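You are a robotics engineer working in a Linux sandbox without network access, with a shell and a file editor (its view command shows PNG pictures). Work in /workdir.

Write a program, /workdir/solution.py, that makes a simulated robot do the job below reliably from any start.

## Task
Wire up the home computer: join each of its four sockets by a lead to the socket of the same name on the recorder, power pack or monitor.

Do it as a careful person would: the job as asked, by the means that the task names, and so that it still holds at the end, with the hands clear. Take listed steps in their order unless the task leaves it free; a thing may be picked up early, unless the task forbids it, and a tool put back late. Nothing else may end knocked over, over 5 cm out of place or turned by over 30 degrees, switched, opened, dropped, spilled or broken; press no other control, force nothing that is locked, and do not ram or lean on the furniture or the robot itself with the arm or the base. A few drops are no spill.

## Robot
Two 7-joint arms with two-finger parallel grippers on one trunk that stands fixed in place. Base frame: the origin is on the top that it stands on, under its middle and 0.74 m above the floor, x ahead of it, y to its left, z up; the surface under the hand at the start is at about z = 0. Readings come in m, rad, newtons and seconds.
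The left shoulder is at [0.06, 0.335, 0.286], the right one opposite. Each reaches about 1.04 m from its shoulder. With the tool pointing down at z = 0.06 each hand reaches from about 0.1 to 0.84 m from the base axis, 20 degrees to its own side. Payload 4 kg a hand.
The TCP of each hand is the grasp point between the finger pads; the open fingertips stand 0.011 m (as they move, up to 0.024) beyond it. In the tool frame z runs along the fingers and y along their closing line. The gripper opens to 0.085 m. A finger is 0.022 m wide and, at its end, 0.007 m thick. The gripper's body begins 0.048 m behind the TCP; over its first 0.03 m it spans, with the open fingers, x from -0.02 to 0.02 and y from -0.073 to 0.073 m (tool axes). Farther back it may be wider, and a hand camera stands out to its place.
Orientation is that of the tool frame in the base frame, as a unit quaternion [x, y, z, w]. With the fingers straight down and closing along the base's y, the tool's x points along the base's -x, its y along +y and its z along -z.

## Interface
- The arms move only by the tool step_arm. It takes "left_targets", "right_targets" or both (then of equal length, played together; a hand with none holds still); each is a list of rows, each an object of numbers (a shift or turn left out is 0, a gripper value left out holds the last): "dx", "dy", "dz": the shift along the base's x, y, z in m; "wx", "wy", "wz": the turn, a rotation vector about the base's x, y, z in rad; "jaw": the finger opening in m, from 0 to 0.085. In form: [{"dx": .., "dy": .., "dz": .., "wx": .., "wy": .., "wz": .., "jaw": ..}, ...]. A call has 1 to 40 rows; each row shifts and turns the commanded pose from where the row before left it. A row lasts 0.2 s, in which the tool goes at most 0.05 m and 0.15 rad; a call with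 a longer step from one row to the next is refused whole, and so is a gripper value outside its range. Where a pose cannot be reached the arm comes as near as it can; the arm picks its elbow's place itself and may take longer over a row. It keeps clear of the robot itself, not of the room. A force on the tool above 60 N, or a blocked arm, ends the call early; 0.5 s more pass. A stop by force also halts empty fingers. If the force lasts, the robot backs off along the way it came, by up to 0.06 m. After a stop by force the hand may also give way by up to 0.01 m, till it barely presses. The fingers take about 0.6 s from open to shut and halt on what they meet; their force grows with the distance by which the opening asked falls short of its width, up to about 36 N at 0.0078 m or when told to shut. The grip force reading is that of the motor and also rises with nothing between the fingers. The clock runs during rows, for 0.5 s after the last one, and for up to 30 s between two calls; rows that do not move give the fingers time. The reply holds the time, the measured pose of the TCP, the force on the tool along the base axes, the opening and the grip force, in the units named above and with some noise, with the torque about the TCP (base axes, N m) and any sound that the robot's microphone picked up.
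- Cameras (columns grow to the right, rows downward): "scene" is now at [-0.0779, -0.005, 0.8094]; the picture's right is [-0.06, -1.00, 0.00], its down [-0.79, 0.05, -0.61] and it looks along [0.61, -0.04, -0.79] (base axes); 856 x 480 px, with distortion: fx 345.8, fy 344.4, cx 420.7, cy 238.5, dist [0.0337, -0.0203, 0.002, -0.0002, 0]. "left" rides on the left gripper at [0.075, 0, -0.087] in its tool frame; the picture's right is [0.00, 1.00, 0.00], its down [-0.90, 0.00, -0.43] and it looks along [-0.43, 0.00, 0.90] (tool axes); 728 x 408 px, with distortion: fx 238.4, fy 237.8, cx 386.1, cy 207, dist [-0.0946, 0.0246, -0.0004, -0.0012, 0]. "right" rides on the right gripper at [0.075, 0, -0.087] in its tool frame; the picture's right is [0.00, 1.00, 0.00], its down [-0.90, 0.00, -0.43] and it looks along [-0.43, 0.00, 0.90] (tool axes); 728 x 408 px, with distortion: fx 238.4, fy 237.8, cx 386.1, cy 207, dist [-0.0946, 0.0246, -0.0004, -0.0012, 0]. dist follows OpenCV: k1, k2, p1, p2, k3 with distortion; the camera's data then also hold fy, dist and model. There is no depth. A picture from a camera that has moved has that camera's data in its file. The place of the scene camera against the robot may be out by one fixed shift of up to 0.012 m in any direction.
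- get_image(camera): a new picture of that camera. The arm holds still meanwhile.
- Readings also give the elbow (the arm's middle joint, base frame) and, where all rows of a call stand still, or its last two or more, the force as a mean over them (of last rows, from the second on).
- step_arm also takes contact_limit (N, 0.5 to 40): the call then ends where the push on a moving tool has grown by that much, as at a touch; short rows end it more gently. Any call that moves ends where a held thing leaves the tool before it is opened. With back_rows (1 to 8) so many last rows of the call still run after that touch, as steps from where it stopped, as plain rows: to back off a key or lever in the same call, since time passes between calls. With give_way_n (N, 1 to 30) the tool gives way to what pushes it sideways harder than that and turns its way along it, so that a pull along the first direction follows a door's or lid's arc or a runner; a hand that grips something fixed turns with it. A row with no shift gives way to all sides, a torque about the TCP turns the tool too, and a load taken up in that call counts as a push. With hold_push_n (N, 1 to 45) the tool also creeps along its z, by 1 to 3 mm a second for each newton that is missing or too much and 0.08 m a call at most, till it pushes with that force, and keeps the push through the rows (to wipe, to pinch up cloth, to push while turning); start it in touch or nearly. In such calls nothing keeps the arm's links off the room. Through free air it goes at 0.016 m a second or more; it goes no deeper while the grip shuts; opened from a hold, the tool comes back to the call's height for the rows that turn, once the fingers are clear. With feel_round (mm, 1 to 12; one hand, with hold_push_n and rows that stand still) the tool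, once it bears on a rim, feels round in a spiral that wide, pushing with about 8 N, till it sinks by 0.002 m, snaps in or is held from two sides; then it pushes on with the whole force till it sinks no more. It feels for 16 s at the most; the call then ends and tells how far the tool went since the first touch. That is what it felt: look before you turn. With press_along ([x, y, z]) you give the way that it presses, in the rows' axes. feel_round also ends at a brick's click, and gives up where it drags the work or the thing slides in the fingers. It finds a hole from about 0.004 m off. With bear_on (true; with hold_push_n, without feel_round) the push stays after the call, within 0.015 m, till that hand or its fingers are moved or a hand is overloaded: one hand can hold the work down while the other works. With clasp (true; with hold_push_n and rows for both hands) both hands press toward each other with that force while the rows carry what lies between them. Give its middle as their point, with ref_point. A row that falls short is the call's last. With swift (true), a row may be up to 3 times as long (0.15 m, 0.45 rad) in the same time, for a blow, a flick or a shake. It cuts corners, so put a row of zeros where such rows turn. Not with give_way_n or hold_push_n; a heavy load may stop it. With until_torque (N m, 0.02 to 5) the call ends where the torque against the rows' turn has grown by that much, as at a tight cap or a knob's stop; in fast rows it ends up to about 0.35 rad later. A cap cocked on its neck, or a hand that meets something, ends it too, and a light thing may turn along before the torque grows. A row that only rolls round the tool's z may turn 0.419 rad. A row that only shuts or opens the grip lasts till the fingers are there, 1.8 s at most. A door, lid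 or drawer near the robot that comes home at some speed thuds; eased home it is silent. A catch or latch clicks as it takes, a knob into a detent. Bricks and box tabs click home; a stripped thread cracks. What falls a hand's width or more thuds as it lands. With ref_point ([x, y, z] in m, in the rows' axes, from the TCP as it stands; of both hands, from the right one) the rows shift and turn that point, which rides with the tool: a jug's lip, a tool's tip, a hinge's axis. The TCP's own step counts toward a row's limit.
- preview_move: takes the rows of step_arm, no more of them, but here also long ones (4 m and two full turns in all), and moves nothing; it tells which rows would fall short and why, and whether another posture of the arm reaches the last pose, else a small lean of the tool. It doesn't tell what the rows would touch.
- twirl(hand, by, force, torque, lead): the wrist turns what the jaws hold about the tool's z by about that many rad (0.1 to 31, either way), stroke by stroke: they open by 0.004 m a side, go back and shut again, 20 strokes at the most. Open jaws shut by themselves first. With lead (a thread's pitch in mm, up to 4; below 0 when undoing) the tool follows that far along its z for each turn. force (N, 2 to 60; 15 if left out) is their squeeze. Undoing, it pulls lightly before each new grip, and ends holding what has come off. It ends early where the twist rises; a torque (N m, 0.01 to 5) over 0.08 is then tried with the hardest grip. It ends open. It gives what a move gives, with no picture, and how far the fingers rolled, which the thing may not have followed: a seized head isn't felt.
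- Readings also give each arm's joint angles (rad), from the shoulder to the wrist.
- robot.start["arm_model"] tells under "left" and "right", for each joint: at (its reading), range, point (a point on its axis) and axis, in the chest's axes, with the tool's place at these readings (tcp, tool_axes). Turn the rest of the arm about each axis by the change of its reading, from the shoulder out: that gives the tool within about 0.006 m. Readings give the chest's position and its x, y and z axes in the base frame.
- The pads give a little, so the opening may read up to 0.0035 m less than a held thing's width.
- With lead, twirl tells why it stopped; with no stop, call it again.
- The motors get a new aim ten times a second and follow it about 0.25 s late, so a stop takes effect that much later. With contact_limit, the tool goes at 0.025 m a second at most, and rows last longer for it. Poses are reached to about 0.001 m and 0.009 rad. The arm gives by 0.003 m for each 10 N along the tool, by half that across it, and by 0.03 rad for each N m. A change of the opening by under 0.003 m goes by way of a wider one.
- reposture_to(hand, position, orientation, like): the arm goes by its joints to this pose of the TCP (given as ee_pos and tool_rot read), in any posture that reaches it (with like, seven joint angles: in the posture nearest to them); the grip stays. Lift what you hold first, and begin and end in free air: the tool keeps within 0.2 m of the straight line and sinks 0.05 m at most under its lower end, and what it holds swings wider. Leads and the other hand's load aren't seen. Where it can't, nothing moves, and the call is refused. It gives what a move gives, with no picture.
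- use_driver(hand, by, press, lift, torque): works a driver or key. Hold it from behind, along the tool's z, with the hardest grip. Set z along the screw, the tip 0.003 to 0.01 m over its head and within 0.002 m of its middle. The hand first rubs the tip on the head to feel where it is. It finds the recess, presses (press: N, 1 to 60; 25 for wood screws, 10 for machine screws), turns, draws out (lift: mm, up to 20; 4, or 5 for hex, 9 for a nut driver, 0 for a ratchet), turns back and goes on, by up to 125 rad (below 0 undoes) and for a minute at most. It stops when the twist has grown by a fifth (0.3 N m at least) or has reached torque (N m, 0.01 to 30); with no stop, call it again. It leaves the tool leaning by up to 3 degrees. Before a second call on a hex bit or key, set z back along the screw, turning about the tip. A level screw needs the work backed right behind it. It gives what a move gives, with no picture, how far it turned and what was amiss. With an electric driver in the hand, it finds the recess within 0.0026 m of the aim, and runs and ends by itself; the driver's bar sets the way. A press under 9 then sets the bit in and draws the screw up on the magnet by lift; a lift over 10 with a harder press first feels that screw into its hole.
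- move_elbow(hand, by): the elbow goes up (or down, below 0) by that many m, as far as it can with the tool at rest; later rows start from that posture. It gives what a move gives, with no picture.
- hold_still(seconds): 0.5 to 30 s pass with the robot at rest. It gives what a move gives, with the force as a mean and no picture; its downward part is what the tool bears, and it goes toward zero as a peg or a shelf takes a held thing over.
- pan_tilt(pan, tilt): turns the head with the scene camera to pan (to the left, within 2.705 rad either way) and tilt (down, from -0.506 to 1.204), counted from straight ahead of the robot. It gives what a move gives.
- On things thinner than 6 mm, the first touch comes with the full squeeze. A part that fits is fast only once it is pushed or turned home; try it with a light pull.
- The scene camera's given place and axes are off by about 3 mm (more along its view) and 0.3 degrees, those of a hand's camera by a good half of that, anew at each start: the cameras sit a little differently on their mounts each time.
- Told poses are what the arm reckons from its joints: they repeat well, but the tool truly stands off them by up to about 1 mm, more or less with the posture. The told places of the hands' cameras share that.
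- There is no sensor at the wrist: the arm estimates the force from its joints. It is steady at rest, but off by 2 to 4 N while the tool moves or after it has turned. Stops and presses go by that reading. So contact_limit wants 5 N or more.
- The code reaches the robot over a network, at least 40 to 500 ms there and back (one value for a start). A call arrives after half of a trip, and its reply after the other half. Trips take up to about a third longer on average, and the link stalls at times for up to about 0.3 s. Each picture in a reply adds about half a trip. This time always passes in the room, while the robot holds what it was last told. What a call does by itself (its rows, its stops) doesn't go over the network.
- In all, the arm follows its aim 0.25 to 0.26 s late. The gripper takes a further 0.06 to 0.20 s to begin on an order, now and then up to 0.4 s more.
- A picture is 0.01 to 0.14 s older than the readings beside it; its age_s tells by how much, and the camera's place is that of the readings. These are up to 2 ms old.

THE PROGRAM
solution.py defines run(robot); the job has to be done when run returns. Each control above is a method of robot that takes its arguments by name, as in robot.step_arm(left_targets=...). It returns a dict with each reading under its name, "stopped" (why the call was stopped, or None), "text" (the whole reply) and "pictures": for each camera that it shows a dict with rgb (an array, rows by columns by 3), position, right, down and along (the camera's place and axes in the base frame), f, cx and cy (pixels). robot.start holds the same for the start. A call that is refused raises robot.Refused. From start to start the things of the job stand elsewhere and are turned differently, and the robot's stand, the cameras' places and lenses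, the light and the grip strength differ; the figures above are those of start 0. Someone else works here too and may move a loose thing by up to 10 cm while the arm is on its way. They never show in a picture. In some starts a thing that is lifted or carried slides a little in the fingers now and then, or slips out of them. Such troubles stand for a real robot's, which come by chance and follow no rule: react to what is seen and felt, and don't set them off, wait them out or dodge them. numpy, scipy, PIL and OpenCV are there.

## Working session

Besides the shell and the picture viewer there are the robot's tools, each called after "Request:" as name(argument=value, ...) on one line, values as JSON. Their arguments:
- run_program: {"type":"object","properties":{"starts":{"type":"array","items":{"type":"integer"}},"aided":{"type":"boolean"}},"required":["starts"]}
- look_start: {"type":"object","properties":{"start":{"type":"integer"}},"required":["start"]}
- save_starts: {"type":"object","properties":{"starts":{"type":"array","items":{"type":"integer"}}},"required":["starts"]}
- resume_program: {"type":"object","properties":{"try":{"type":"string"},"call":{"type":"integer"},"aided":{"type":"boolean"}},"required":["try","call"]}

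Start 0 reads:
t: 0.0
left_ee_pos: [0.4408, 0.1322, 0.2821]
left_tool_rot: [-0.001, 1.0, 0.0, 0.0]
left_contact_force: [0.0, 0.0, 0.0]
left_moment: [0.0, 0.0, 0.0]
left_grip_width: 0.0851
left_grasp_force: 0.0
left_joint angles: [0.021, 0.386, -0.654, 1.546, 0.243, 1.292, 2.433]
left_elbow: [0.2151, 0.3331, 0.6772]
right_ee_pos: [0.414, -0.2005, 0.3348]
right_tool_rot: [0.001, 1.0, 0.001, 0.001]
right_contact_force: [0.0, 0.0, 0.0]
right_moment: [0.0, 0.0, 0.0]
right_grip_width: 0.0851
right_grasp_force: 0.0
right_joint angles: [-0.463, 0.319, -1.093, 1.567, 0.286, 1.428, 2.491]
right_elbow: [0.1702, -0.394, 0.687]
chest position: [-0.0001, 0.0, 0.2857]
chest axes: [[1.0, 0.0, 0.0], [0.0, 1.0, 0.0], [0.0, 0.0, 1.0]]
head pan, tilt: [-0.061, 0.913]
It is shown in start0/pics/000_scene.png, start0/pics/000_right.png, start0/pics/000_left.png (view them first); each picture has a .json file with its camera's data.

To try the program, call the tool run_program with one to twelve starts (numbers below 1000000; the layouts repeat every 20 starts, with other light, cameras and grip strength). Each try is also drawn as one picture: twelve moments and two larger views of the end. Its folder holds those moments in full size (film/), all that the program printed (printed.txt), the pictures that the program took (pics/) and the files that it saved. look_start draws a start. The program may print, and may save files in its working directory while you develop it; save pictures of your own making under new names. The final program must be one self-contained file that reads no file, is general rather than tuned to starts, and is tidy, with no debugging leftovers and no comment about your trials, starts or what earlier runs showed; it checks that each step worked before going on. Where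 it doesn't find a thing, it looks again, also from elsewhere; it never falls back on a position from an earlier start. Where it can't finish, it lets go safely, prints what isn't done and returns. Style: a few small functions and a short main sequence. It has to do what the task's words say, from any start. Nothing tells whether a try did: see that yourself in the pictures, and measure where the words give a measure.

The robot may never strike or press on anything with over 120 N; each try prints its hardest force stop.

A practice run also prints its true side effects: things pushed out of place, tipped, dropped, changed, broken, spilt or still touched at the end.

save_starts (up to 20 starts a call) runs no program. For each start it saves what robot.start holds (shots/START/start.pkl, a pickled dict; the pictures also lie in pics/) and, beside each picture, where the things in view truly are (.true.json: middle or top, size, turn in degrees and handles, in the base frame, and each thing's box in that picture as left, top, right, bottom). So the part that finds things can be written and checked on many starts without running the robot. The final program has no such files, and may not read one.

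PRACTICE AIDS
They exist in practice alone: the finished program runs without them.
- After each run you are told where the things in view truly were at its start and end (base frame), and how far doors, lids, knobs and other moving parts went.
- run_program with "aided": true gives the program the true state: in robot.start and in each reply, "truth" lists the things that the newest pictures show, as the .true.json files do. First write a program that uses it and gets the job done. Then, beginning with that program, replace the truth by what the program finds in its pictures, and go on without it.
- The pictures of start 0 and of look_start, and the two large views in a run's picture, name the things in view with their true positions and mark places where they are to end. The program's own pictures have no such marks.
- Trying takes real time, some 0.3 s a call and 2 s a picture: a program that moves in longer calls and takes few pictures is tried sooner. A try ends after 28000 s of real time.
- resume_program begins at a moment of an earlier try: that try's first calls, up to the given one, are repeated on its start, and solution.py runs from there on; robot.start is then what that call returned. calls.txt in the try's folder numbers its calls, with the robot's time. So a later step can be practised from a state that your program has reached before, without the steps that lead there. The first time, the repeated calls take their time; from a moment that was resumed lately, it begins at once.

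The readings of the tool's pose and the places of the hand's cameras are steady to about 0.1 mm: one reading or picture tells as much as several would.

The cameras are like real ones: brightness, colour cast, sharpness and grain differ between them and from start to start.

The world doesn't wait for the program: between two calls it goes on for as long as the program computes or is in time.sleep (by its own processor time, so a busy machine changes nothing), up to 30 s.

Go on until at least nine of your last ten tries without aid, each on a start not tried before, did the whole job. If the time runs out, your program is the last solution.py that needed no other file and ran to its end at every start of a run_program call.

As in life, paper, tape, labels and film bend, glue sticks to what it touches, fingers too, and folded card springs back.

```bash
cd /workdir; ls -laR . | head -50; cat start0/pics/*.json; nproc; free -g; python3 -c "import cv2, scipy, numpy; print(cv2.__version__, scipy.__version__, numpy.__version__)"
```

```text
.:
total 16
drwxr-xr-x  4 agent agent 4096 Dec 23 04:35 .
drwxr-xr-x 22 root  root  4096 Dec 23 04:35 ..
drwxr-xr-x  2 agent agent 4096 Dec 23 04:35 pics
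drwxr-xr-x  3 agent agent 4096 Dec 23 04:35 start0

./pics:
total 8
drwxr-xr-x 2 agent agent 4096 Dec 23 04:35 .
drwxr-xr-x 4 agent agent 4096 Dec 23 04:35 ..

./start0:
total 12
drwxr-xr-x 3 agent agent 4096 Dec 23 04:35 .
drwxr-xr-x 4 agent agent 4096 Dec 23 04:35 ..
drwxr-xr-x 2 agent agent 4096 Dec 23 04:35 pics

./start0/pics:
total 1320
drwxr-xr-x 2 agent agent   4096 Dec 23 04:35 .
drwxr-xr-x 3 agent agent   4096 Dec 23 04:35 ..
-rw-r--r-- 1 agent agent    275 Jan  1  1970 000_left.json
-rw-r--r-- 1 agent agent 403262 Jan  1  1970 000_left.png
-rw-r--r-- 1 agent agent    276 Jan  1  1970 000_right.json
-rw-r--r-- 1 agent agent 406519 Jan  1  1970 000_right.png
-rw-r--r-- 1 agent agent    277 Jan  1  1970 000_scene.json
-rw-r--r-- 1 agent agent 512126 Jan  1  1970 000_scene.png
{"position": [0.3659, 0.1318, 0.3696], "right": [-0.0018, 1.0, 0.0009], "down": [0.9023, 0.0012, 0.4313], "along": [0.4313, 0.0016, -0.9023], "f": 238.4, "cx": 386.1, "cy": 207.0, "fy": 237.8, "dist": [-0.0946, 0.0246, -0.0004, -0.0012, 0], "model": "radial", "age_s": 0.033}{"position": [0.3387, -0.2014, 0.4224], "right": [0.0008, 1.0, 0.0012], "down": [0.9018, -0.0012, 0.4322], "along": [0.4322, 0.0007, -0.9018], "f": 238.4, "cx": 386.1, "cy": 207.0, "fy": 237.8, "dist": [-0.0946, 0.0246, -0.0004, -0.0012, 0], "model": "radial", "age_s": 0.026}{"position": [-0.0779, -0.005, 0.8094], "right": [-0.0619, -0.9981, 0.0], "down": [-0.7892, 0.0489, -0.6122], "along": [0.611, -0.0379, -0.7907], "f": 345.8, "cx": 420.7, "cy": 238.5, "fy": 344.4, "dist": [0.0337, -0.0203, 0.002, -0.0002, 0], "model": "radial", "age_s": 0.036}2
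               total        used        free      shared  buff/cache   available
Mem:               3           0           3           0           0           3
Swap:              0           0           0
4.12.0 1.16.1 2.3.5
```

View /workdir/start0/pics/000_scene.png

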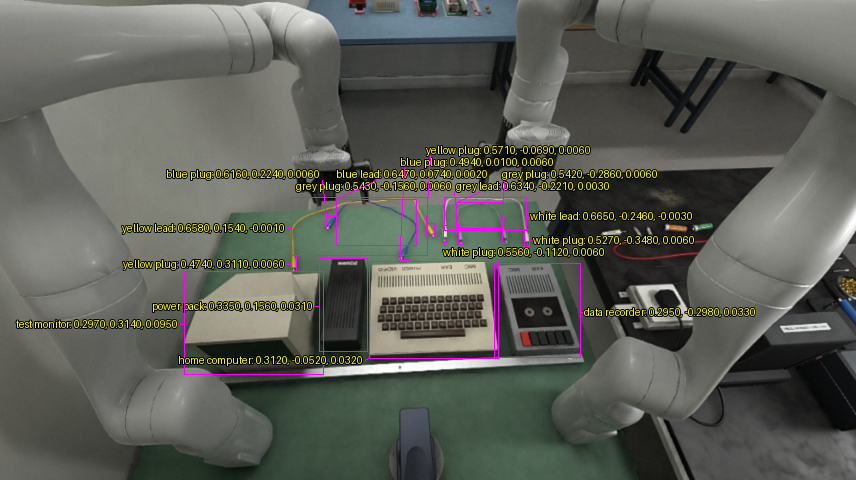

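View /workdir/start0/pics/000_left.png

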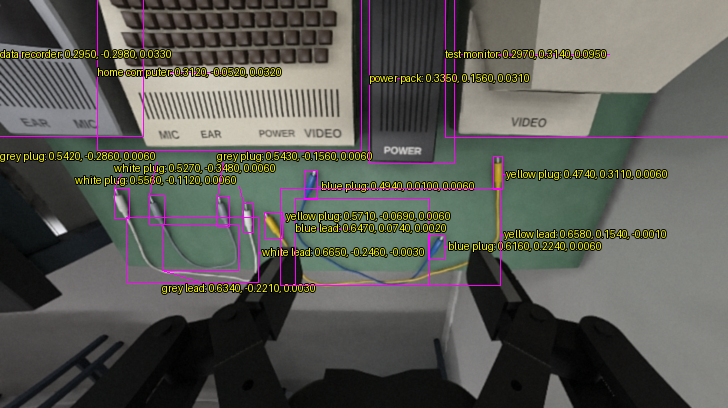

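View /workdir/start0/pics/000_right.png

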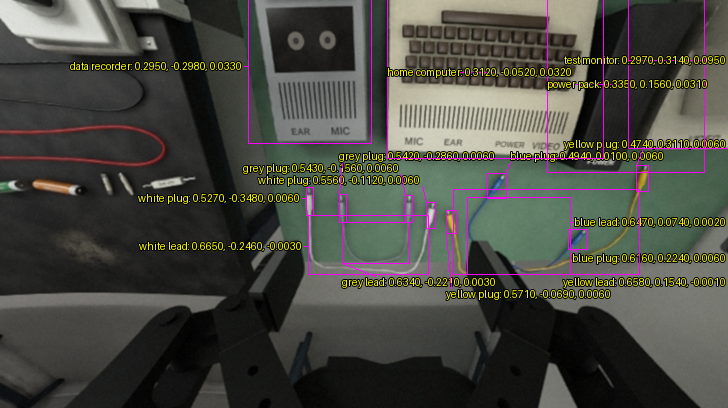

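Request:
save_starts(starts=[0,1,2,3,4,5,6,7,8,9,10,11,12,13,14,15,16,17,18,19])

```text
shots/0: start.pkl, pics/000_scene.true.json, pics/000_right.true.json, pics/000_left.true.json
shots/1: start.pkl, pics/000_scene.true.json, pics/000_right.true.json, pics/000_left.true.json
shots/2: start.pkl, pics/000_scene.true.json, pics/000_right.true.json, pics/000_left.true.json
shots/3: start.pkl, pics/000_scene.true.json, pics/000_right.true.json, pics/000_left.true.json
shots/4: start.pkl, pics/000_scene.true.json, pics/000_right.true.json, pics/000_left.true.json
shots/5: start.pkl, pics/000_scene.true.json, pics/000_right.true.json, pics/000_left.true.json
shots/6: start.pkl, pics/000_scene.true.json, pics/000_right.true.json, pics/000_left.true.json
shots/7: start.pkl, pics/000_scene.true.json, pics/000_right.true.json, pics/000_left.true.json
shots/8: start.pkl, pics/000_scene.true.json, pics/000_right.true.json, pics/000_left.true.json
shots/9: start.pkl, pics/000_scene.true.json, pics/000_right.true.json, pics/000_left.true.json
shots/10: start.pkl, pics/000_scene.true.json, pics/000_right.true.json, pics/000_left.true.json
shots/11: start.pkl, pics/000_scene.true.json, pics/000_right.true.json, pics/000_left.true.json
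shots/12: start.pkl, pics/000_scene.true.json, pics/000_right.true.json, pics/000_left.true.json
shots/13: start.pkl, pics/000_scene.true.json, pics/000_right.true.json, pics/000_left.true.json
shots/14: start.pkl, pics/000_scene.true.json, pics/000_right.true.json, pics/000_left.true.json
shots/15: start.pkl, pics/000_scene.true.json, pics/000_right.true.json, pics/000_left.true.json
shots/16: start.pkl, pics/000_scene.true.json, pics/000_right.true.json, pics/000_left.true.json
shots/17: start.pkl, pics/000_scene.true.json, pics/000_right.true.json, pics/000_left.true.json
shots/18: start.pkl, pics/000_scene.true.json, pics/000_right.true.json, pics/000_left.true.json
shots/19: start.pkl, pics/000_scene.true.json, pics/000_right.true.json, pics/000_left.true.json
```

Request:
look_start(start=1)

```text
t: 0.0
left_ee_pos: [0.4413, 0.1295, 0.3376]
left_tool_rot: [0.0, 1.0, 0.0, 0.0]
left_contact_force: [0.0, 0.0, 0.0]
left_moment: [0.0, 0.0, 0.0]
left_grip_width: 0.0852
left_grasp_force: 0.0
left_joint angles: [0.112, 0.335, -0.532, 1.405, 0.169, 1.447, 2.501]
left_elbow: [0.195, 0.3211, 0.684]
right_ee_pos: [0.4903, -0.2332, 0.2887]
right_tool_rot: [-0.001, 1.0, 0.0, 0.0]
right_contact_force: [0.0, 0.0, 0.0]
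right_moment: [0.0, 0.0, 0.0]
right_grip_width: 0.0852
right_grasp_force: 0.1
right_joint angles: [-0.454, 0.56, -1.115, 1.484, 0.504, 1.41, 2.463]
right_elbow: [0.2531, -0.4341, 0.645]
chest position: [-0.0, 0.0001, 0.2857]
chest axes: [[1.0, 0.0004, 0.0], [-0.0004, 1.0, 0.0], [0.0, 0.0, 1.0]]
head pan, tilt: [-0.106, 0.883]
pictures: runs/002_start1/pics/000_scene.png, runs/002_start1/pics/000_right.png, runs/002_start1/pics/000_left.png
```

```bash
cd /workdir; ls -R shots/0; cat shots/0/pics/000_scene.true.json; python3 -c "
import pickle
d=pickle.load(open('shots/0/start.pkl','rb'))
for k,v in d.items():
    if k=='pictures':
        for c,p in v.items(): print(c,{a:(b if a!='rgb' else b.shape) for a,b in p.items()})
    else: print(k,':',v)
"
```

```text
shots/0:
pics
start.pkl

shots/0/pics:
000_left.json
000_left.png
000_left.true.json
000_right.json
000_right.png
000_right.true.json
000_scene.json
000_scene.png
000_scene.true.json
{"time_s": 0.0, "things": [{"name": "white lead", "centre": [0.665, -0.246, -0.003], "corners": [[0.554, -0.351, 0.006], [0.682, -0.353, 0.002], [0.706, -0.145, -0.002], [0.583, -0.115, 0.006]], "top_z": 0.006, "box": [444, 197, 526, 230]}, {"name": "white plug", "centre": [0.556, -0.112, 0.006], "size": [0.012, 0.012, 0.058], "yaw": 83.0, "tilt": 90, "foot_top_z": [-0.001, 0.013], "box": [443, 225, 447, 242]}, {"name": "white plug", "centre": [0.527, -0.348, 0.006], "size": [0.012, 0.012, 0.058], "yaw": 83.0, "tilt": 90, "foot_top_z": [-0.001, 0.013], "box": [524, 229, 529, 246]}, {"name": "grey lead", "centre": [0.634, -0.221, 0.003], "corners": [[0.57, -0.156, 0.006], [0.569, -0.286, 0.006], [0.664, -0.266, 0.002], [0.659, -0.169, 0.002]], "top_z": 0.006, "box": [456, 202, 503, 228]}, {"name": "grey plug", "centre": [0.543, -0.156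, 0.006], "size": [0.012, 0.012, 0.058], "yaw": 90.0, "tilt": 90, "foot_top_z": [0.0, 0.012], "box": [458, 228, 463, 244]}, {"name": "grey plug", "centre": [0.542, -0.286, 0.006], "size": [0.012, 0.012, 0.058], "yaw": 90.0, "tilt": 90, "foot_top_z": [0.0, 0.012], "box": [502, 227, 507, 243]}, {"name": "blue lead", "centre": [0.647, 0.074, 0.002], "corners": [[0.517, -0.001, 0.006], [0.598, -0.027, 0.002], [0.713, 0.159, -0.002], [0.639, 0.214, 0.006]], "top_z": 0.006, "box": [336, 199, 416, 245]}, {"name": "blue plug", "centre": [0.494, 0.01, 0.006], "size": [0.012, 0.012, 0.054], "yaw": 65.0, "tilt": 90, "foot_top_z": [0.0, 0.012], "box": [400, 245, 409, 260]}, {"name": "blue plug", "centre": [0.616, 0.224, 0.006], "size": [0.012, 0.012, 0.054], "yaw": 66.0, "tilt": 90, "foot_top_z": [0.0, 0.012], "box": [326, 216, 336, 229]}, {"name": "yellow lead", "centre": [0.658, 0.154, -0.001], "corners": [[0.499, 0.316, 0.006], [0.594, -0.06, 0.006], [0.719, -0.007, -0.006], [0.625, 0.328, 0.002]], "top_z": 0.006, "box": [291, 197, 427, 255]}, {"name": "yellow plug", "centre": [0.571, -0.069, 0.006], "size": [0.012, 0.012, 0.054], "yaw": 111.0, "tilt": 90, "foot_top_z": [-0.001, 0.013], "box": [426, 223, 434, 237]}, {"name": "yellow plug", "centre": [0.474, 0.311, 0.006], "size": [0.012, 0.012, 0.054], "yaw": 101.0, "tilt": 90, "foot_top_z": [0.0, 0.012], "box": [291, 255, 296, 271]}, {"name": "power pack", "centre": [0.335, 0.156, 0.031], "size": [0.084, 0.22, 0.062], "yaw": 89.0, "tilt": 0, "foot_top_z": [0.0, 0.062], "box": [319, 258, 367, 351]}, {"name": "test monitor", "centre": [0.297, 0.314, 0.095], "size": [0.18, 0.22, 0.19], "yaw": 90.0, "tilt": 0, "foot_top_z": [0.0, 0.19], "box": [184, 271, 323, 374]}, {"name": "home computer", "centre": [0.312, -0.052, 0.032], "size":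 [0.29, 0.22, 0.063], "yaw": 89.0, "tilt": 0, "foot_top_z": [0.0, 0.063], "box": [369, 261, 498, 358]}, {"name": "data recorder", "centre": [0.295, -0.298, 0.033], "size": [0.14, 0.22, 0.065], "yaw": 90.0, "tilt": 0, "foot_top_z": [0.0, 0.065], "box": [494, 263, 580, 357]}]}stopped : None
text : t: 0.0
left_ee_pos: [0.4408, 0.1322, 0.2821]
left_tool_rot: [-0.001, 1.0, 0.0, 0.0]
left_contact_force: [0.0, 0.0, 0.0]
left_moment: [0.0, 0.0, 0.0]
left_grip_width: 0.0851
left_grasp_force: 0.0
left_joint angles: [0.021, 0.386, -0.654, 1.546, 0.243, 1.292, 2.433]
left_elbow: [0.2151, 0.3331, 0.6772]
right_ee_pos: [0.414, -0.2005, 0.3348]
right_tool_rot: [0.001, 1.0, 0.001, 0.001]
right_contact_force: [0.0, 0.0, 0.0]
right_moment: [0.0, 0.0, 0.0]
right_grip_width: 0.0851
right_grasp_force: 0.0
right_joint angles: [-0.463, 0.319, -1.093, 1.567, 0.286, 1.428, 2.491]
right_elbow: [0.1702, -0.394, 0.687]
chest position: [-0.0001, 0.0, 0.2857]
chest axes: [[1.0, 0.0, 0.0], [0.0, 1.0, 0.0], [0.0, 0.0, 1.0]]
head pan, tilt: [-0.061, 0.913]
t : 0.0
left_ee_pos : [0.4408, 0.1322, 0.2821]
left_tool_rot : [-0.001, 1.0, 0.0, 0.0]
left_contact_force : [0.0, 0.0, 0.0]
left_moment : [0.0, 0.0, 0.0]
left_grip_width : 0.0851
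left_grasp_force : 0.0
left_joint angles : [0.021, 0.386, -0.654, 1.546, 0.243, 1.292, 2.433]
left_elbow : [0.2151, 0.3331, 0.6772]
right_ee_pos : [0.414, -0.2005, 0.3348]
right_tool_rot : [0.001, 1.0, 0.001, 0.001]
right_contact_force : [0.0, 0.0, 0.0]
right_moment : [0.0, 0.0, 0.0]
right_grip_width : 0.0851
right_grasp_force : 0.0
right_joint angles : [-0.463, 0.319, -1.093, 1.567, 0.286, 1.428, 2.491]
right_elbow : [0.1702, -0.394, 0.687]
chest position : [-0.0001, 0.0, 0.2857]
chest axes : [[1.0, 0.0, 0.0], [0.0, 1.0, 0.0], [0.0, 0.0, 1.0]]
head pan, tilt : [-0.061, 0.913]
scene {'position': array([-0.0779, -0.005 ,  0.8094]), 'right': array([-0.0619, -0.9981,  0.    ]), 'down': array([-0.7892,  0.0489, -0.6122]), 'along': array([ 0.611 , -0.0379, -0.7907]), 'f': 345.8, 'cx': 420.7, 'cy': 238.5, 'fy': 344.4, 'dist': array([ 0.0337, -0.0203,  0.002 , -0.0002,  0.    ]), 'model': 'radial', 'age_s': 0.036, 'rgb': (480, 856, 3)}
right {'position': array([ 0.3387, -0.2014,  0.4224]), 'right': array([8.0e-04, 1.0e+00, 1.2e-03]), 'down': array([ 0.9018, -0.0012,  0.4322]), 'along': array([ 4.322e-01,  7.000e-04, -9.018e-01]), 'f': 238.4, 'cx': 386.1, 'cy': 207.0, 'fy': 237.8, 'dist': array([-0.0946,  0.0246, -0.0004, -0.0012,  0.    ]), 'model': 'radial', 'age_s': 0.026, 'rgb': (408, 728, 3)}
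left {'position': array([0.3659, 0.1318, 0.3696]), 'right': array([-1.8e-03,  1.0e+00,  9.0e-04]), 'down': array([0.9023, 0.0012, 0.4313]), 'along': array([ 0.4313,  0.0016, -0.9023]), 'f': 238.4, 'cx': 386.1, 'cy': 207.0, 'fy': 237.8, 'dist': array([-0.0946,  0.0246, -0.0004, -0.0012,  0.    ]), 'model': 'radial', 'age_s': 0.033, 'rgb': (408, 728, 3)}
arm_model : {'left': {'at': [0.02094, 0.38659, -0.65467, 1.54671, 0.24173, 1.29085, 2.43299], 'range': [[-3.05433, 3.05433], [-2.19911, 2.19911], [-3.05433, 3.05433], [0.03491, 2.53073], [-3.05433, 3.05433], [-2.04204, 2.04204], [-3.05433, 3.05433]], 'point': [[0.06, 0.33, -0.1283], [0.0601, 0.3354, 0.0], [0.1395, 0.3401, 0.1949], [0.2151, 0.3334, 0.3912], [0.3637, 0.1984, 0.335], [0.441, 0.1321, 0.3057], [0.4409, 0.1321, 0.1383]], 'axis': [[0.0, 0.0, -1.0], [0.0209, 0.9998, 0.0], [0.3769, -0.0079, 0.9262], [0.5805, 0.7812, -0.2295], [0.7307, -0.6242, -0.2766], [0.6496, 0.7602, 0.0005], [0.0001, 0.0006, -1.0]], 'slides': [False, False, False, False, False, False, False], 'tcp': [0.4409, 0.1322, -0.0038], 'tool_axes': [[-1.0, -0.0014, -0.0001], [-0.0014, 1.0, 0.0006], [0.0001, 0.0006, -1.0]]}, 'right': {'at': [-0.46181, 0.31992, -1.09223, 1.56713, 0.28588, 1.42733, 2.49006], 'range': [[-3.05433, 3.05433], [-2.19911, 2.19911], [-3.05433, 3.05433], [0.03491, 2.53073], [-3.05433, 3.05433], [-2.04204, 2.04204], [-3.05433, 3.05433]], 'point': [[0.06, -0.33, -0.1283], [0.0576, -0.3348, 0.0], [0.114, -0.37, 0.1997], [0.1697, -0.3945, 0.4012], [0.3304, -0.2645, 0.3735], [0.4138, -0.2009, 0.3586], [0.4139, -0.2006, 0.1911]], 'axis': [[0.0, 0.0, 1.0], [0.4456, 0.8952, 0.0], [-0.2815, 0.1401, -0.9493], [-0.5492, 0.7877, 0.2791], [-0.7879, -0.5994, 0.1413], [-0.6055, 0.7959, 0.0001], [-0.0012, -0.001, 1.0]], 'slides': [False, False, False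, False, False, False, False], 'tcp': [0.4141, -0.2004, 0.0491], 'tool_axes': [[-1.0, 0.0012, -0.0012], [0.0012, 1.0, 0.001], [0.0012, 0.001, -1.0]]}}
```

```bash
cd /workdir; mkdir -p tmp; python3 -c "
import cv2,numpy as np
for g in range(5):
    ims=[cv2.imread(f'shots/{i}/pics/000_scene.png') for i in range(g*4,g*4+4)]
    ims=[cv2.resize(i,(856,480)) for i in ims]
    cv2.imwrite(f'tmp/sc{g}.png',np.vstack([np.hstack(ims[:2]),np.hstack(ims[2:])]))
"
```

```text
(no output)
```

View /workdir/tmp/sc0.png

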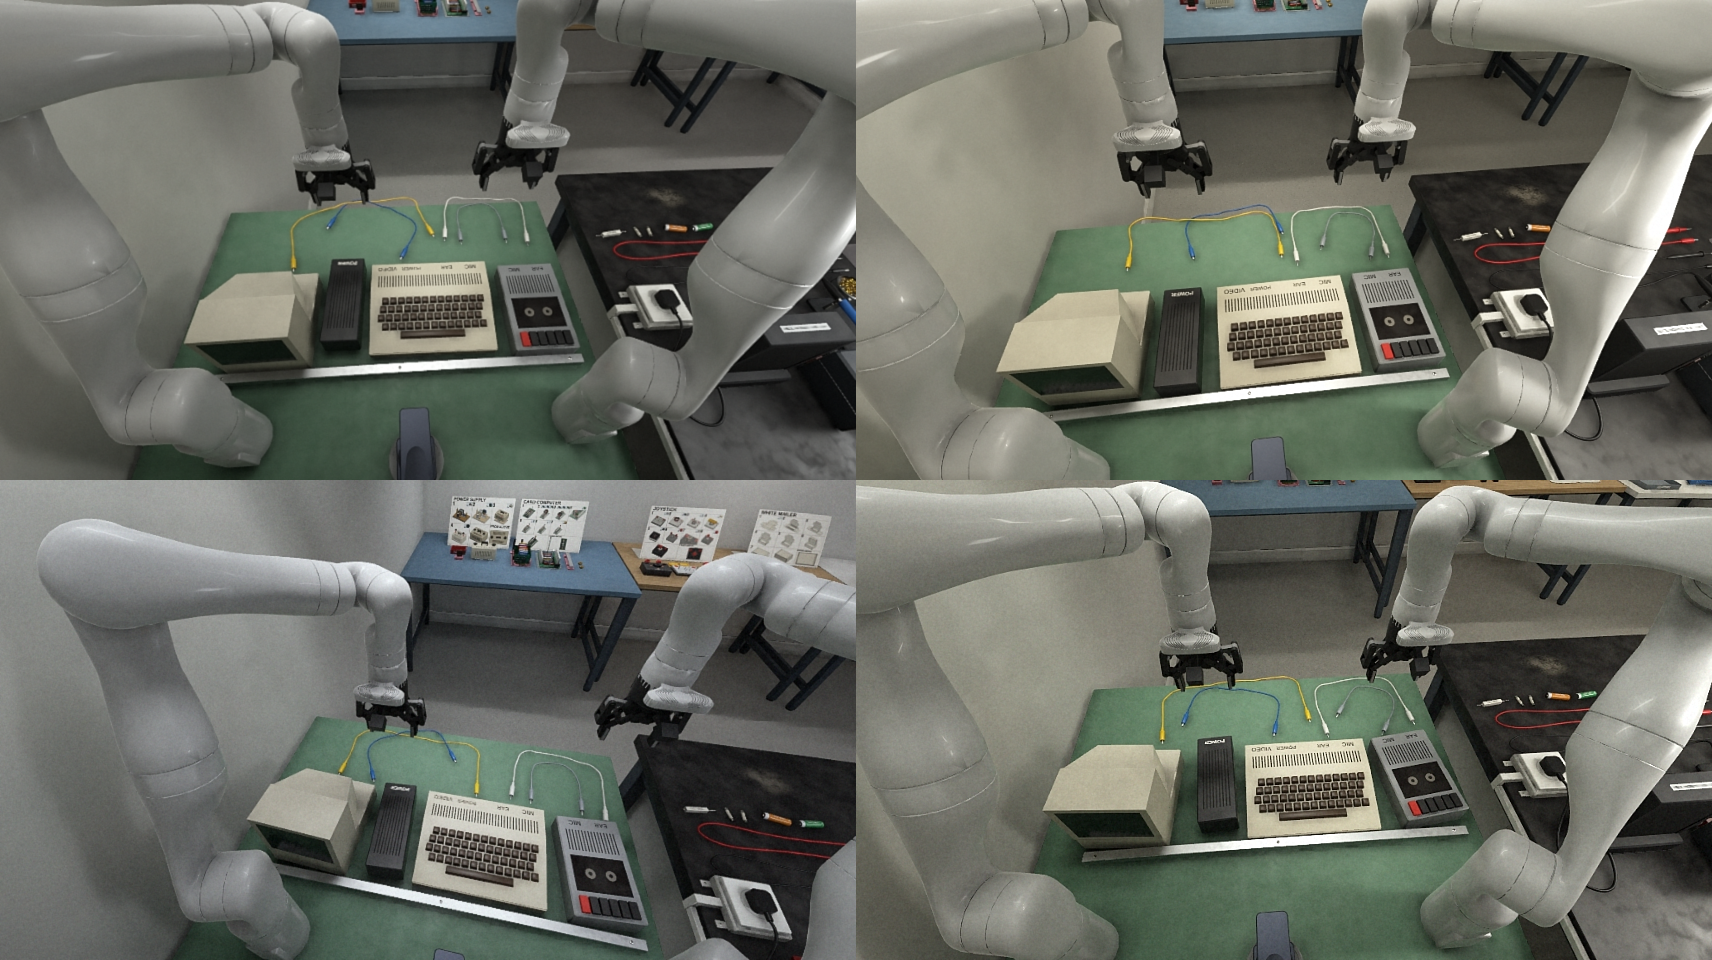

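View /workdir/tmp/sc1.png

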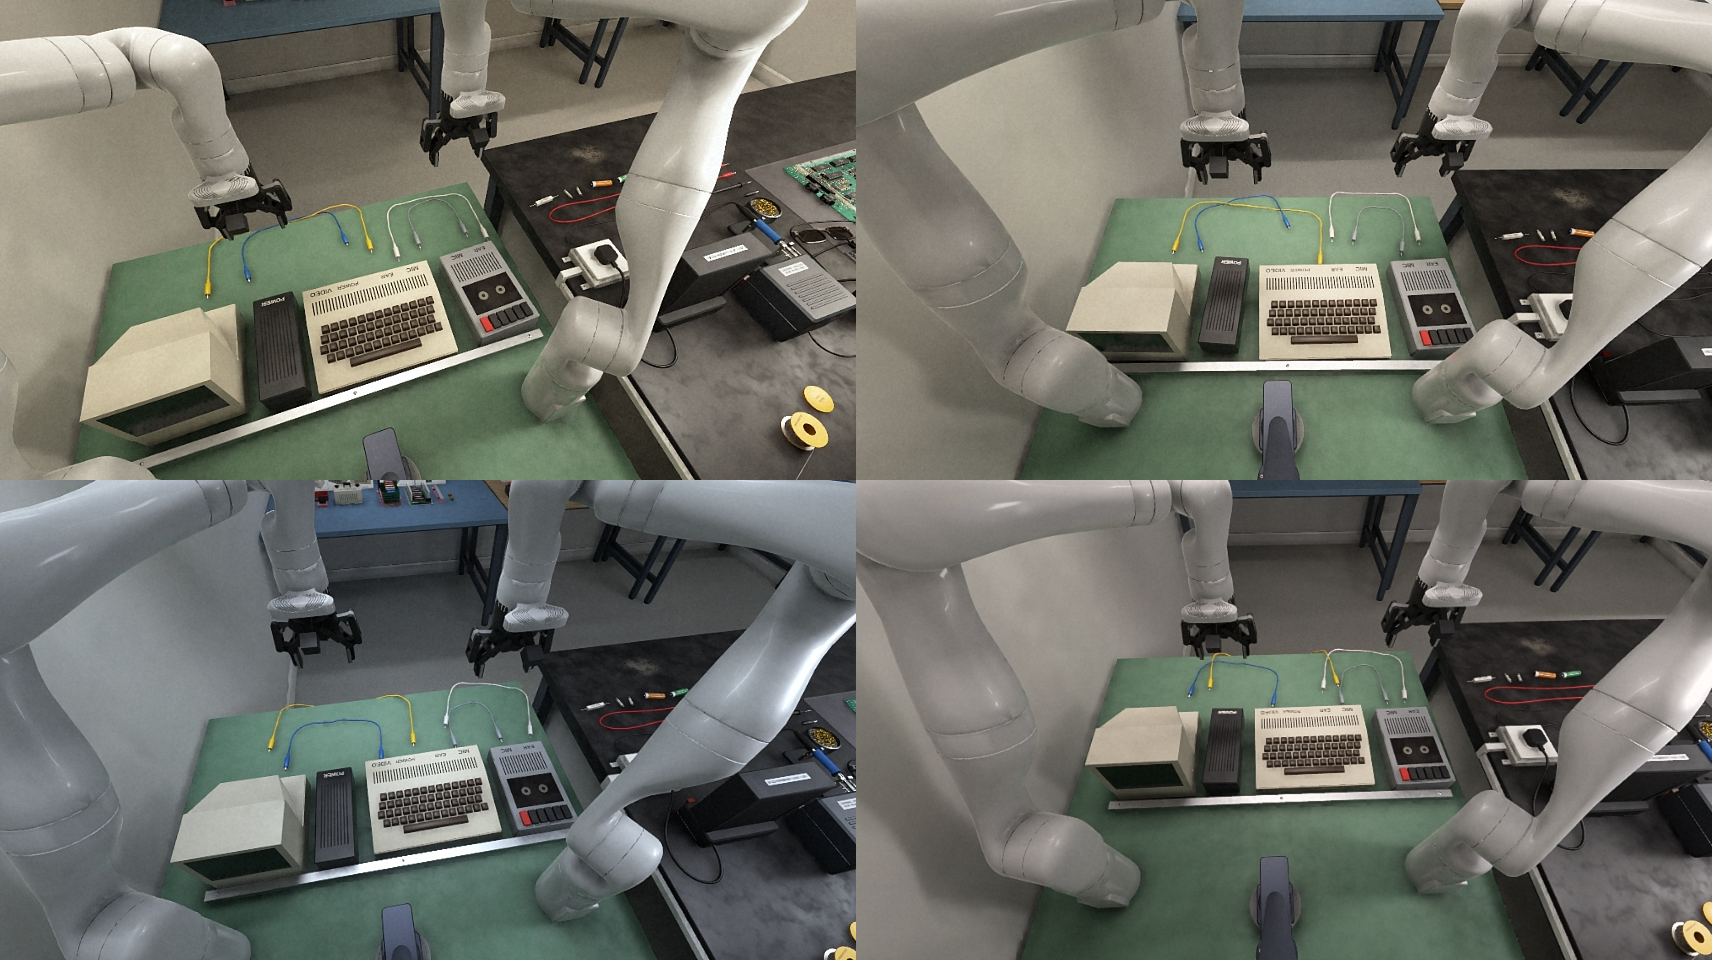

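```bash
cd /workdir; python3 -c "
import json
for i in range(20):
    T={}
    t=json.load(open(f'shots/{i}/pics/000_scene.true.json'))['things']
    print('---',i)
    print('  '+' | '.join(f\"{x['name'].split()[-1]} {x['centre'][:2]} {x['size']} {x['yaw']:.0f}\" for x in sorted(t,key=lambda x:-x['centre'][1]) if 'plug' not in x['name'] and 'lead' not in x['name']))
    print('  '+' | '.join(f\"{x['name'].split()[0]} {x['centre'][:2]} {x['size'][2]*1000:.0f} {x['yaw']:.0f}\" for x in sorted(t,key=lambda x:-x['centre'][1]) if 'plug' in x['name']))
"
```

```text
--- 0
  monitor [0.297, 0.314] [0.18, 0.22, 0.19] 90 | pack [0.335, 0.156] [0.084, 0.22, 0.062] 89 | computer [0.312, -0.052] [0.29, 0.22, 0.063] 89 | recorder [0.295, -0.298] [0.14, 0.22, 0.065] 90
  yellow [0.474, 0.311] 54 101 | blue [0.616, 0.224] 54 66 | blue [0.494, 0.01] 54 65 | yellow [0.571, -0.069] 54 111 | white [0.556, -0.112] 58 83 | grey [0.543, -0.156] 58 90 | grey [0.542, -0.286] 58 90 | white [0.527, -0.348] 58 83
--- 1
  monitor [0.307, 0.332] [0.18, 0.22, 0.19] 89 | pack [0.3, 0.165] [0.084, 0.22, 0.062] 89 | recorder [0.304, -0.302] [0.14, 0.22, 0.065] 91 | resistor [0.448, -0.515] [0.088, 0.009, 0.009] 98
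  yellow [0.54, 0.319] 54 90 | blue [0.556, 0.159] 54 104 | yellow [0.539, -0.076] 54 90 | blue [0.617, -0.082] 54 104 | white [0.512, -0.115] 58 90 | grey [0.554, -0.193] 58 69 | grey [0.506, -0.314] 58 69 | white [0.511, -0.355] 58 90
--- 2
  monitor [0.305, 0.335] [0.18, 0.22, 0.19] 87 | pack [0.313, 0.166] [0.084, 0.22, 0.062] 93 | recorder [0.304, -0.299] [0.14, 0.22, 0.065] 94 | resistor [0.448, -0.515] [0.088, 0.009, 0.009] 98
  yellow [0.479, 0.366] 54 86 | blue [0.473, 0.272] 54 116 | blue [0.586, 0.052] 54 120 | yellow [0.483, -0.029] 54 91 | white [0.493, -0.125] 58 83 | grey [0.49, -0.177] 58 86 | grey [0.482, -0.306] 58 86 | white [0.464, -0.363] 58 83
--- 3
  monitor [0.351, 0.294] [0.18, 0.22, 0.19] 86 | pack [0.373, 0.109] [0.084, 0.22, 0.062] 93 | computer [0.345, -0.102] [0.29, 0.22, 0.063] 90 | recorder [0.355, -0.351] [0.14, 0.22, 0.065] 98
  yellow [0.538, 0.262] 54 96 | blue [0.592, 0.207] 54 78 | blue [0.54, -0.037] 54 78 | yellow [0.581, -0.131] 54 96 | white [0.527, -0.172] 58 97 | grey [0.592, -0.223] 58 58 | grey [0.523, -0.333] 58 58 | white [0.555, -0.411] 58 97
--- 4
  monitor [0.317, 0.319] [0.18, 0.22, 0.19] 91 | pack [0.309, 0.152] [0.084, 0.22, 0.062] 90 | computer [0.3, -0.052] [0.29, 0.22, 0.063] 89 | resistor [0.448, -0.515] [0.088, 0.009, 0.009] 98
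  yellow [0.523, 0.308] 54 89 | blue [0.539, 0.218] 54 98 | blue [0.573, -0.028] 54 97 | yellow [0.534, -0.085] 54 90 | white [0.487, -0.145] 58 87 | grey [0.509, -0.207] 58 89 | grey [0.506, -0.337] 58 89 | white [0.475, -0.385] 58 87
--- 5
  monitor [0.253, 0.286] [0.18, 0.22, 0.19] 88 | pack [0.268, 0.119] [0.084, 0.22, 0.062] 85 | recorder [0.26, -0.36] [0.14, 0.22, 0.065] 94 | resistor [0.398, -0.565] [0.088, 0.009, 0.009] 98
  yellow [0.449, 0.275] 54 83 | blue [0.451, 0.207] 54 109 | blue [0.529, -0.03] 54 109 | yellow [0.402, -0.117] 54 83 | white [0.487, -0.157] 58 87 | grey [0.477, -0.219] 58 73 | grey [0.439, -0.343] 58 73 | white [0.475, -0.395] 58 87
--- 6
  monitor [0.295, 0.273] [0.18, 0.22, 0.19] 90 | pack [0.295, 0.115] [0.084, 0.22, 0.062] 90 | computer [0.308, -0.106] [0.29, 0.22, 0.063] 91 | recorder [0.295, -0.348] [0.14, 0.22, 0.065] 90
  yellow [0.551, 0.295] 54 83 | blue [0.484, 0.248] 54 86 | blue [0.465, -0.001] 54 86 | yellow [0.503, -0.094] 54 86 | white [0.551, -0.199] 58 72 | grey [0.475, -0.205] 58 91 | grey [0.477, -0.335] 58 91 | white [0.476, -0.427] 58 72
--- 7
  monitor [0.353, 0.278] [0.18, 0.22, 0.19] 91 | pack [0.359, 0.115] [0.084, 0.22, 0.062] 88 | recorder [0.346, -0.359] [0.14, 0.22, 0.065] 91 | resistor [0.498, -0.565] [0.088, 0.009, 0.009] 98
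  blue [0.581, 0.231] 54 79 | yellow [0.605, 0.177] 54 89 | blue [0.535, -0.015] 54 80 | white [0.587, -0.168] 58 79 | yellow [0.606, -0.209] 54 97 | grey [0.529, -0.215] 58 92 | grey [0.534, -0.345] 58 92 | white [0.539, -0.403] 58 78
--- 8
  pack [0.345, 0.115] [0.084, 0.22, 0.062] 90 | recorder [0.358, -0.349] [0.14, 0.22, 0.065] 91 | resistor [0.498, -0.565] [0.088, 0.009, 0.009] 98 | fuse [0.5, -0.635] [0.032, 0.006, 0.006] -175
  yellow [0.518, 0.28] 54 102 | blue [0.656, 0.175] 54 85 | blue [0.605, -0.075] 54 88 | yellow [0.59, -0.109] 54 105 | white [0.524, -0.157] 58 99 | grey [0.568, -0.217] 58 124 | grey [0.639, -0.325] 58 123 | white [0.561, -0.393] 58 99
--- 9
  monitor [0.297, 0.324] [0.18, 0.22, 0.19] 89 | pack [0.295, 0.165] [0.084, 0.22, 0.062] 90 | recorder [0.295, -0.297] [0.14, 0.22, 0.065] 90 | resistor [0.448, -0.515] [0.088, 0.009, 0.009] 98
  yellow [0.511, 0.356] 54 88 | blue [0.542, 0.28] 54 78 | blue [0.488, 0.036] 54 78 | yellow [0.497, -0.039] 54 88 | white [0.506, -0.121] 58 81 | grey [0.504, -0.183] 58 98 | grey [0.522, -0.312] 58 98 | white [0.469, -0.358] 58 81
--- 10
  monitor [0.299, 0.317] [0.18, 0.22, 0.19] 89 | pack [0.324, 0.161] [0.084, 0.22, 0.062] 87 | computer [0.295, -0.052] [0.29, 0.22, 0.063] 90 | recorder [0.297, -0.305] [0.14, 0.22, 0.065] 93
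  yellow [0.565, 0.339] 54 78 | blue [0.502, 0.241] 54 100 | blue [0.544, -0.005] 54 100 | yellow [0.482, -0.046] 54 78 | white [0.482, -0.139] 58 110 | grey [0.452, -0.193] 58 105 | grey [0.486, -0.318] 58 105 | white [0.563, -0.365] 58 110
--- 11
  pack [0.311, 0.164] [0.084, 0.22, 0.062] 92 | computer [0.295, -0.052] [0.29, 0.22, 0.063] 90 | recorder [0.295, -0.297] [0.14, 0.22, 0.065] 90 | resistor [0.448, -0.515] [0.088, 0.009, 0.009] 98
  yellow [0.516, 0.371] 54 75 | blue [0.529, 0.26] 54 92 | blue [0.471, 0.025] 54 88 | yellow [0.478, -0.022] 54 86 | grey [0.573, -0.098] 58 69 | white [0.459, -0.139] 58 106 | grey [0.519, -0.216] 58 71 | white [0.526, -0.369] 58 108
--- 12
  pack [0.295, 0.165] [0.084, 0.22, 0.062] 90 | computer [0.301, -0.049] [0.29, 0.22, 0.063] 92 | recorder [0.301, -0.297] [0.14, 0.22, 0.065] 91 | resistor [0.448, -0.515] [0.088, 0.009, 0.009] 98
  yellow [0.495, 0.361] 54 91 | blue [0.461, 0.29] 54 95 | blue [0.485, 0.041] 54 95 | yellow [0.5, -0.034] 54 91 | grey [0.585, -0.092] 58 82 | white [0.485, -0.123] 58 93 | grey [0.566, -0.22] 58 82 | white [0.497, -0.362] 58 93
--- 13
  monitor [0.307, 0.341] [0.18, 0.22, 0.19] 83 | pack [0.356, 0.169] [0.084, 0.22, 0.062] 92 | computer [0.31, -0.044] [0.29, 0.22, 0.063] 88 | resistor [0.448, -0.515] [0.088, 0.009, 0.009] 98
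  yellow [0.546, 0.366] 54 81 | blue [0.556, 0.282] 54 73 | blue [0.485, 0.043] 54 73 | yellow [0.485, -0.024] 54 81 | white [0.491, -0.124] 58 89 | grey [0.535, -0.184] 58 83 | grey [0.519, -0.313] 58 84 | white [0.488, -0.363] 58 94
--- 14
  monitor [0.306, 0.319] [0.18, 0.22, 0.19] 87 | pack [0.302, 0.155] [0.084, 0.22, 0.062] 88 | recorder [0.313, -0.31] [0.14, 0.22, 0.065] 92 | resistor [0.448, -0.515] [0.088, 0.009, 0.009] 98
  yellow [0.535, 0.306] 54 85 | blue [0.503, 0.228] 54 80 | blue [0.46, -0.018] 54 80 | yellow [0.501, -0.087] 54 85 | white [0.516, -0.147] 58 85 | grey [0.469, -0.209] 58 100 | grey [0.491, -0.338] 58 100 | white [0.493, -0.386] 58 84
--- 15
  pack [0.303, 0.165] [0.084, 0.22, 0.062] 92 | computer [0.295, -0.052] [0.29, 0.22, 0.063] 90 | recorder [0.295, -0.297] [0.14, 0.22, 0.065] 90 | resistor [0.448, -0.515] [0.088, 0.009, 0.009] 98
  yellow [0.543, 0.338] 54 81 | blue [0.524, 0.245] 54 80 | blue [0.481, -0.001] 54 80 | yellow [0.482, -0.053] 54 81 | white [0.468, -0.1] 58 87 | grey [0.464, -0.16] 58 111 | grey [0.51, -0.282] 58 111 | white [0.457, -0.34] 58 87
--- 16
  monitor [0.306, 0.336] [0.18, 0.22, 0.19] 90 | pack [0.295, 0.165] [0.084, 0.22, 0.062] 90 | computer [0.304, -0.057] [0.29, 0.22, 0.063] 94 | resistor [0.448, -0.515] [0.088, 0.009, 0.009] 98
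  yellow [0.479, 0.339] 54 93 | blue [0.52, 0.249] 54 88 | blue [0.511, -0.001] 54 88 | yellow [0.497, -0.055] 54 93 | white [0.487, -0.138] 58 99 | grey [0.491, -0.201] 58 112 | grey [0.541, -0.321] 58 112 | white [0.524, -0.375] 58 99
--- 17
  pack [0.305, 0.164] [0.084, 0.22, 0.062] 92 | recorder [0.295, -0.298] [0.14, 0.22, 0.065] 90 | resistor [0.448, -0.515] [0.088, 0.009, 0.009] 98 | fuse [0.45, -0.585] [0.032, 0.006, 0.006] -175
  yellow [0.475, 0.364] 54 91 | blue [0.513, 0.264] 54 90 | blue [0.514, 0.014] 54 90 | yellow [0.484, -0.031] 54 91 | white [0.516, -0.119] 58 85 | grey [0.541, -0.181] 58 64 | grey [0.483, -0.298] 58 64 | white [0.496, -0.359] 58 85
--- 18
  resistor [0.398, -0.615] [0.088, 0.009, 0.009] 98 | fuse [0.4, -0.685] [0.032, 0.006, 0.006] -175 | fuse [0.4, -0.715] [0.032, 0.006, 0.006] 170 | cell [0.405, -0.78] [0.05, 0.014, 0.014] 78
  yellow [0.542, 0.231] 54 74 | blue [0.418, 0.174] 54 96 | blue [0.443, -0.075] 54 96 | yellow [0.426, -0.146] 54 73 | white [0.453, -0.206] 58 90 | grey [0.48, -0.253] 58 73 | grey [0.441, -0.377] 58 73 | white [0.452, -0.446] 58 90
--- 19
  monitor [0.303, 0.326] [0.18, 0.22, 0.19] 90 | pack [0.32, 0.173] [0.084, 0.22, 0.062] 89 | recorder [0.295, -0.297] [0.14, 0.22, 0.065] 90 | resistor [0.448, -0.515] [0.088, 0.009, 0.009] 98
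  yellow [0.503, 0.307] 54 94 | blue [0.484, 0.228] 54 98 | blue [0.517, -0.02] 54 98 | yellow [0.542, -0.084] 54 96 | white [0.49, -0.121] 58 81 | grey [0.503, -0.184] 58 74 | grey [0.468, -0.309] 58 74 | white [0.453, -0.358] 58 81
```

```bash
cd /workdir; python3 -c "
import cv2,numpy as np
for g in range(3):
    rows=[]
    for i in range(g*7,min(20,g*7+7)):
        a=cv2.imread(f'shots/{i}/pics/000_right.png');b=cv2.imread(f'shots/{i}/pics/000_left.png')
        rows.append(np.hstack([a[60:300],b[60:300]]))
    cv2.imwrite(f'tmp/h{g}.png',np.vstack(rows))
"; for i in $(seq 0 19); do python3 -c "
import json
for c in ['scene','left','right']:
    d=json.load(open('shots/$i/pics/000_'+c+'.json'));print(c,d['f'],d['cx'],d['cy'],d['dist'][:2],end=' ; ')
print()"; done
```

```text
scene 345.8 420.7 238.5 [0.0337, -0.0203] ; left 238.4 386.1 207.0 [-0.0946, 0.0246] ; right 238.4 386.1 207.0 [-0.0946, 0.0246] ; 
scene 378.4 420.7 238.5 [0.0337, -0.0203] ; left 238.4 386.1 207.0 [-0.0946, 0.0246] ; right 238.4 386.1 207.0 [-0.0946, 0.0246] ; 
scene 336.0 420.7 238.5 [0.0337, -0.0203] ; left 238.4 386.1 207.0 [-0.0946, 0.0246] ; right 238.4 386.1 207.0 [-0.0946, 0.0246] ; 
scene 377.0 420.7 238.5 [0.0337, -0.0203] ; left 238.4 386.1 207.0 [-0.0946, 0.0246] ; right 238.4 386.1 207.0 [-0.0946, 0.0246] ; 
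scene 388.4 420.7 238.5 [0.0337, -0.0203] ; left 238.4 386.1 207.0 [-0.0946, 0.0246] ; right 238.4 386.1 207.0 [-0.0946, 0.0246] ; 
scene 349.9 420.7 238.5 [0.0337, -0.0203] ; left 238.4 386.1 207.0 [-0.0946, 0.0246] ; right 238.4 386.1 207.0 [-0.0946, 0.0246] ; 
scene 351.8 420.7 238.5 [0.0337, -0.0203] ; left 238.4 386.1 207.0 [-0.0946, 0.0246] ; right 238.4 386.1 207.0 [-0.0946, 0.0246] ; 
scene 342.1 420.7 238.5 [0.0337, -0.0203] ; left 238.4 386.1 207.0 [-0.0946, 0.0246] ; right 238.4 386.1 207.0 [-0.0946, 0.0246] ; 
scene 391.3 420.7 238.5 [0.0337, -0.0203] ; left 238.4 386.1 207.0 [-0.0946, 0.0246] ; right 238.4 386.1 207.0 [-0.0946, 0.0246] ; 
scene 389.5 420.7 238.5 [0.0337, -0.0203] ; left 238.4 386.1 207.0 [-0.0946, 0.0246] ; right 238.4 386.1 207.0 [-0.0946, 0.0246] ; 
scene 368.8 420.7 238.5 [0.0337, -0.0203] ; left 238.4 386.1 207.0 [-0.0946, 0.0246] ; right 238.4 386.1 207.0 [-0.0946, 0.0246] ; 
scene 338.6 420.7 238.5 [0.0337, -0.0203] ; left 238.4 386.1 207.0 [-0.0946, 0.0246] ; right 238.4 386.1 207.0 [-0.0946, 0.0246] ; 
scene 366.9 420.7 238.5 [0.0337, -0.0203] ; left 238.4 386.1 207.0 [-0.0946, 0.0246] ; right 238.4 386.1 207.0 [-0.0946, 0.0246] ; 
scene 377.8 420.7 238.5 [0.0337, -0.0203] ; left 238.4 386.1 207.0 [-0.0946, 0.0246] ; right 238.4 386.1 207.0 [-0.0946, 0.0246] ; 
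scene 321.6 420.7 238.5 [0.0337, -0.0203] ; left 238.4 386.1 207.0 [-0.0946, 0.0246] ; right 238.4 386.1 207.0 [-0.0946, 0.0246] ; 
scene 342.4 420.7 238.5 [0.0337, -0.0203] ; left 238.4 386.1 207.0 [-0.0946, 0.0246] ; right 238.4 386.1 207.0 [-0.0946, 0.0246] ; 
scene 320.4 420.7 238.5 [0.0337, -0.0203] ; left 238.4 386.1 207.0 [-0.0946, 0.0246] ; right 238.4 386.1 207.0 [-0.0946, 0.0246] ; 
scene 335.5 420.7 238.5 [0.0337, -0.0203] ; left 238.4 386.1 207.0 [-0.0946, 0.0246] ; right 238.4 386.1 207.0 [-0.0946, 0.0246] ; 
scene 346.3 420.7 238.5 [0.0337, -0.0203] ; left 238.4 386.1 207.0 [-0.0946, 0.0246] ; right 238.4 386.1 207.0 [-0.0946, 0.0246] ; 
scene 378.6 420.7 238.5 [0.0337, -0.0203] ; left 238.4 386.1 207.0 [-0.0946, 0.0246] ; right 238.4 386.1 207.0 [-0.0946, 0.0246] ; 
```

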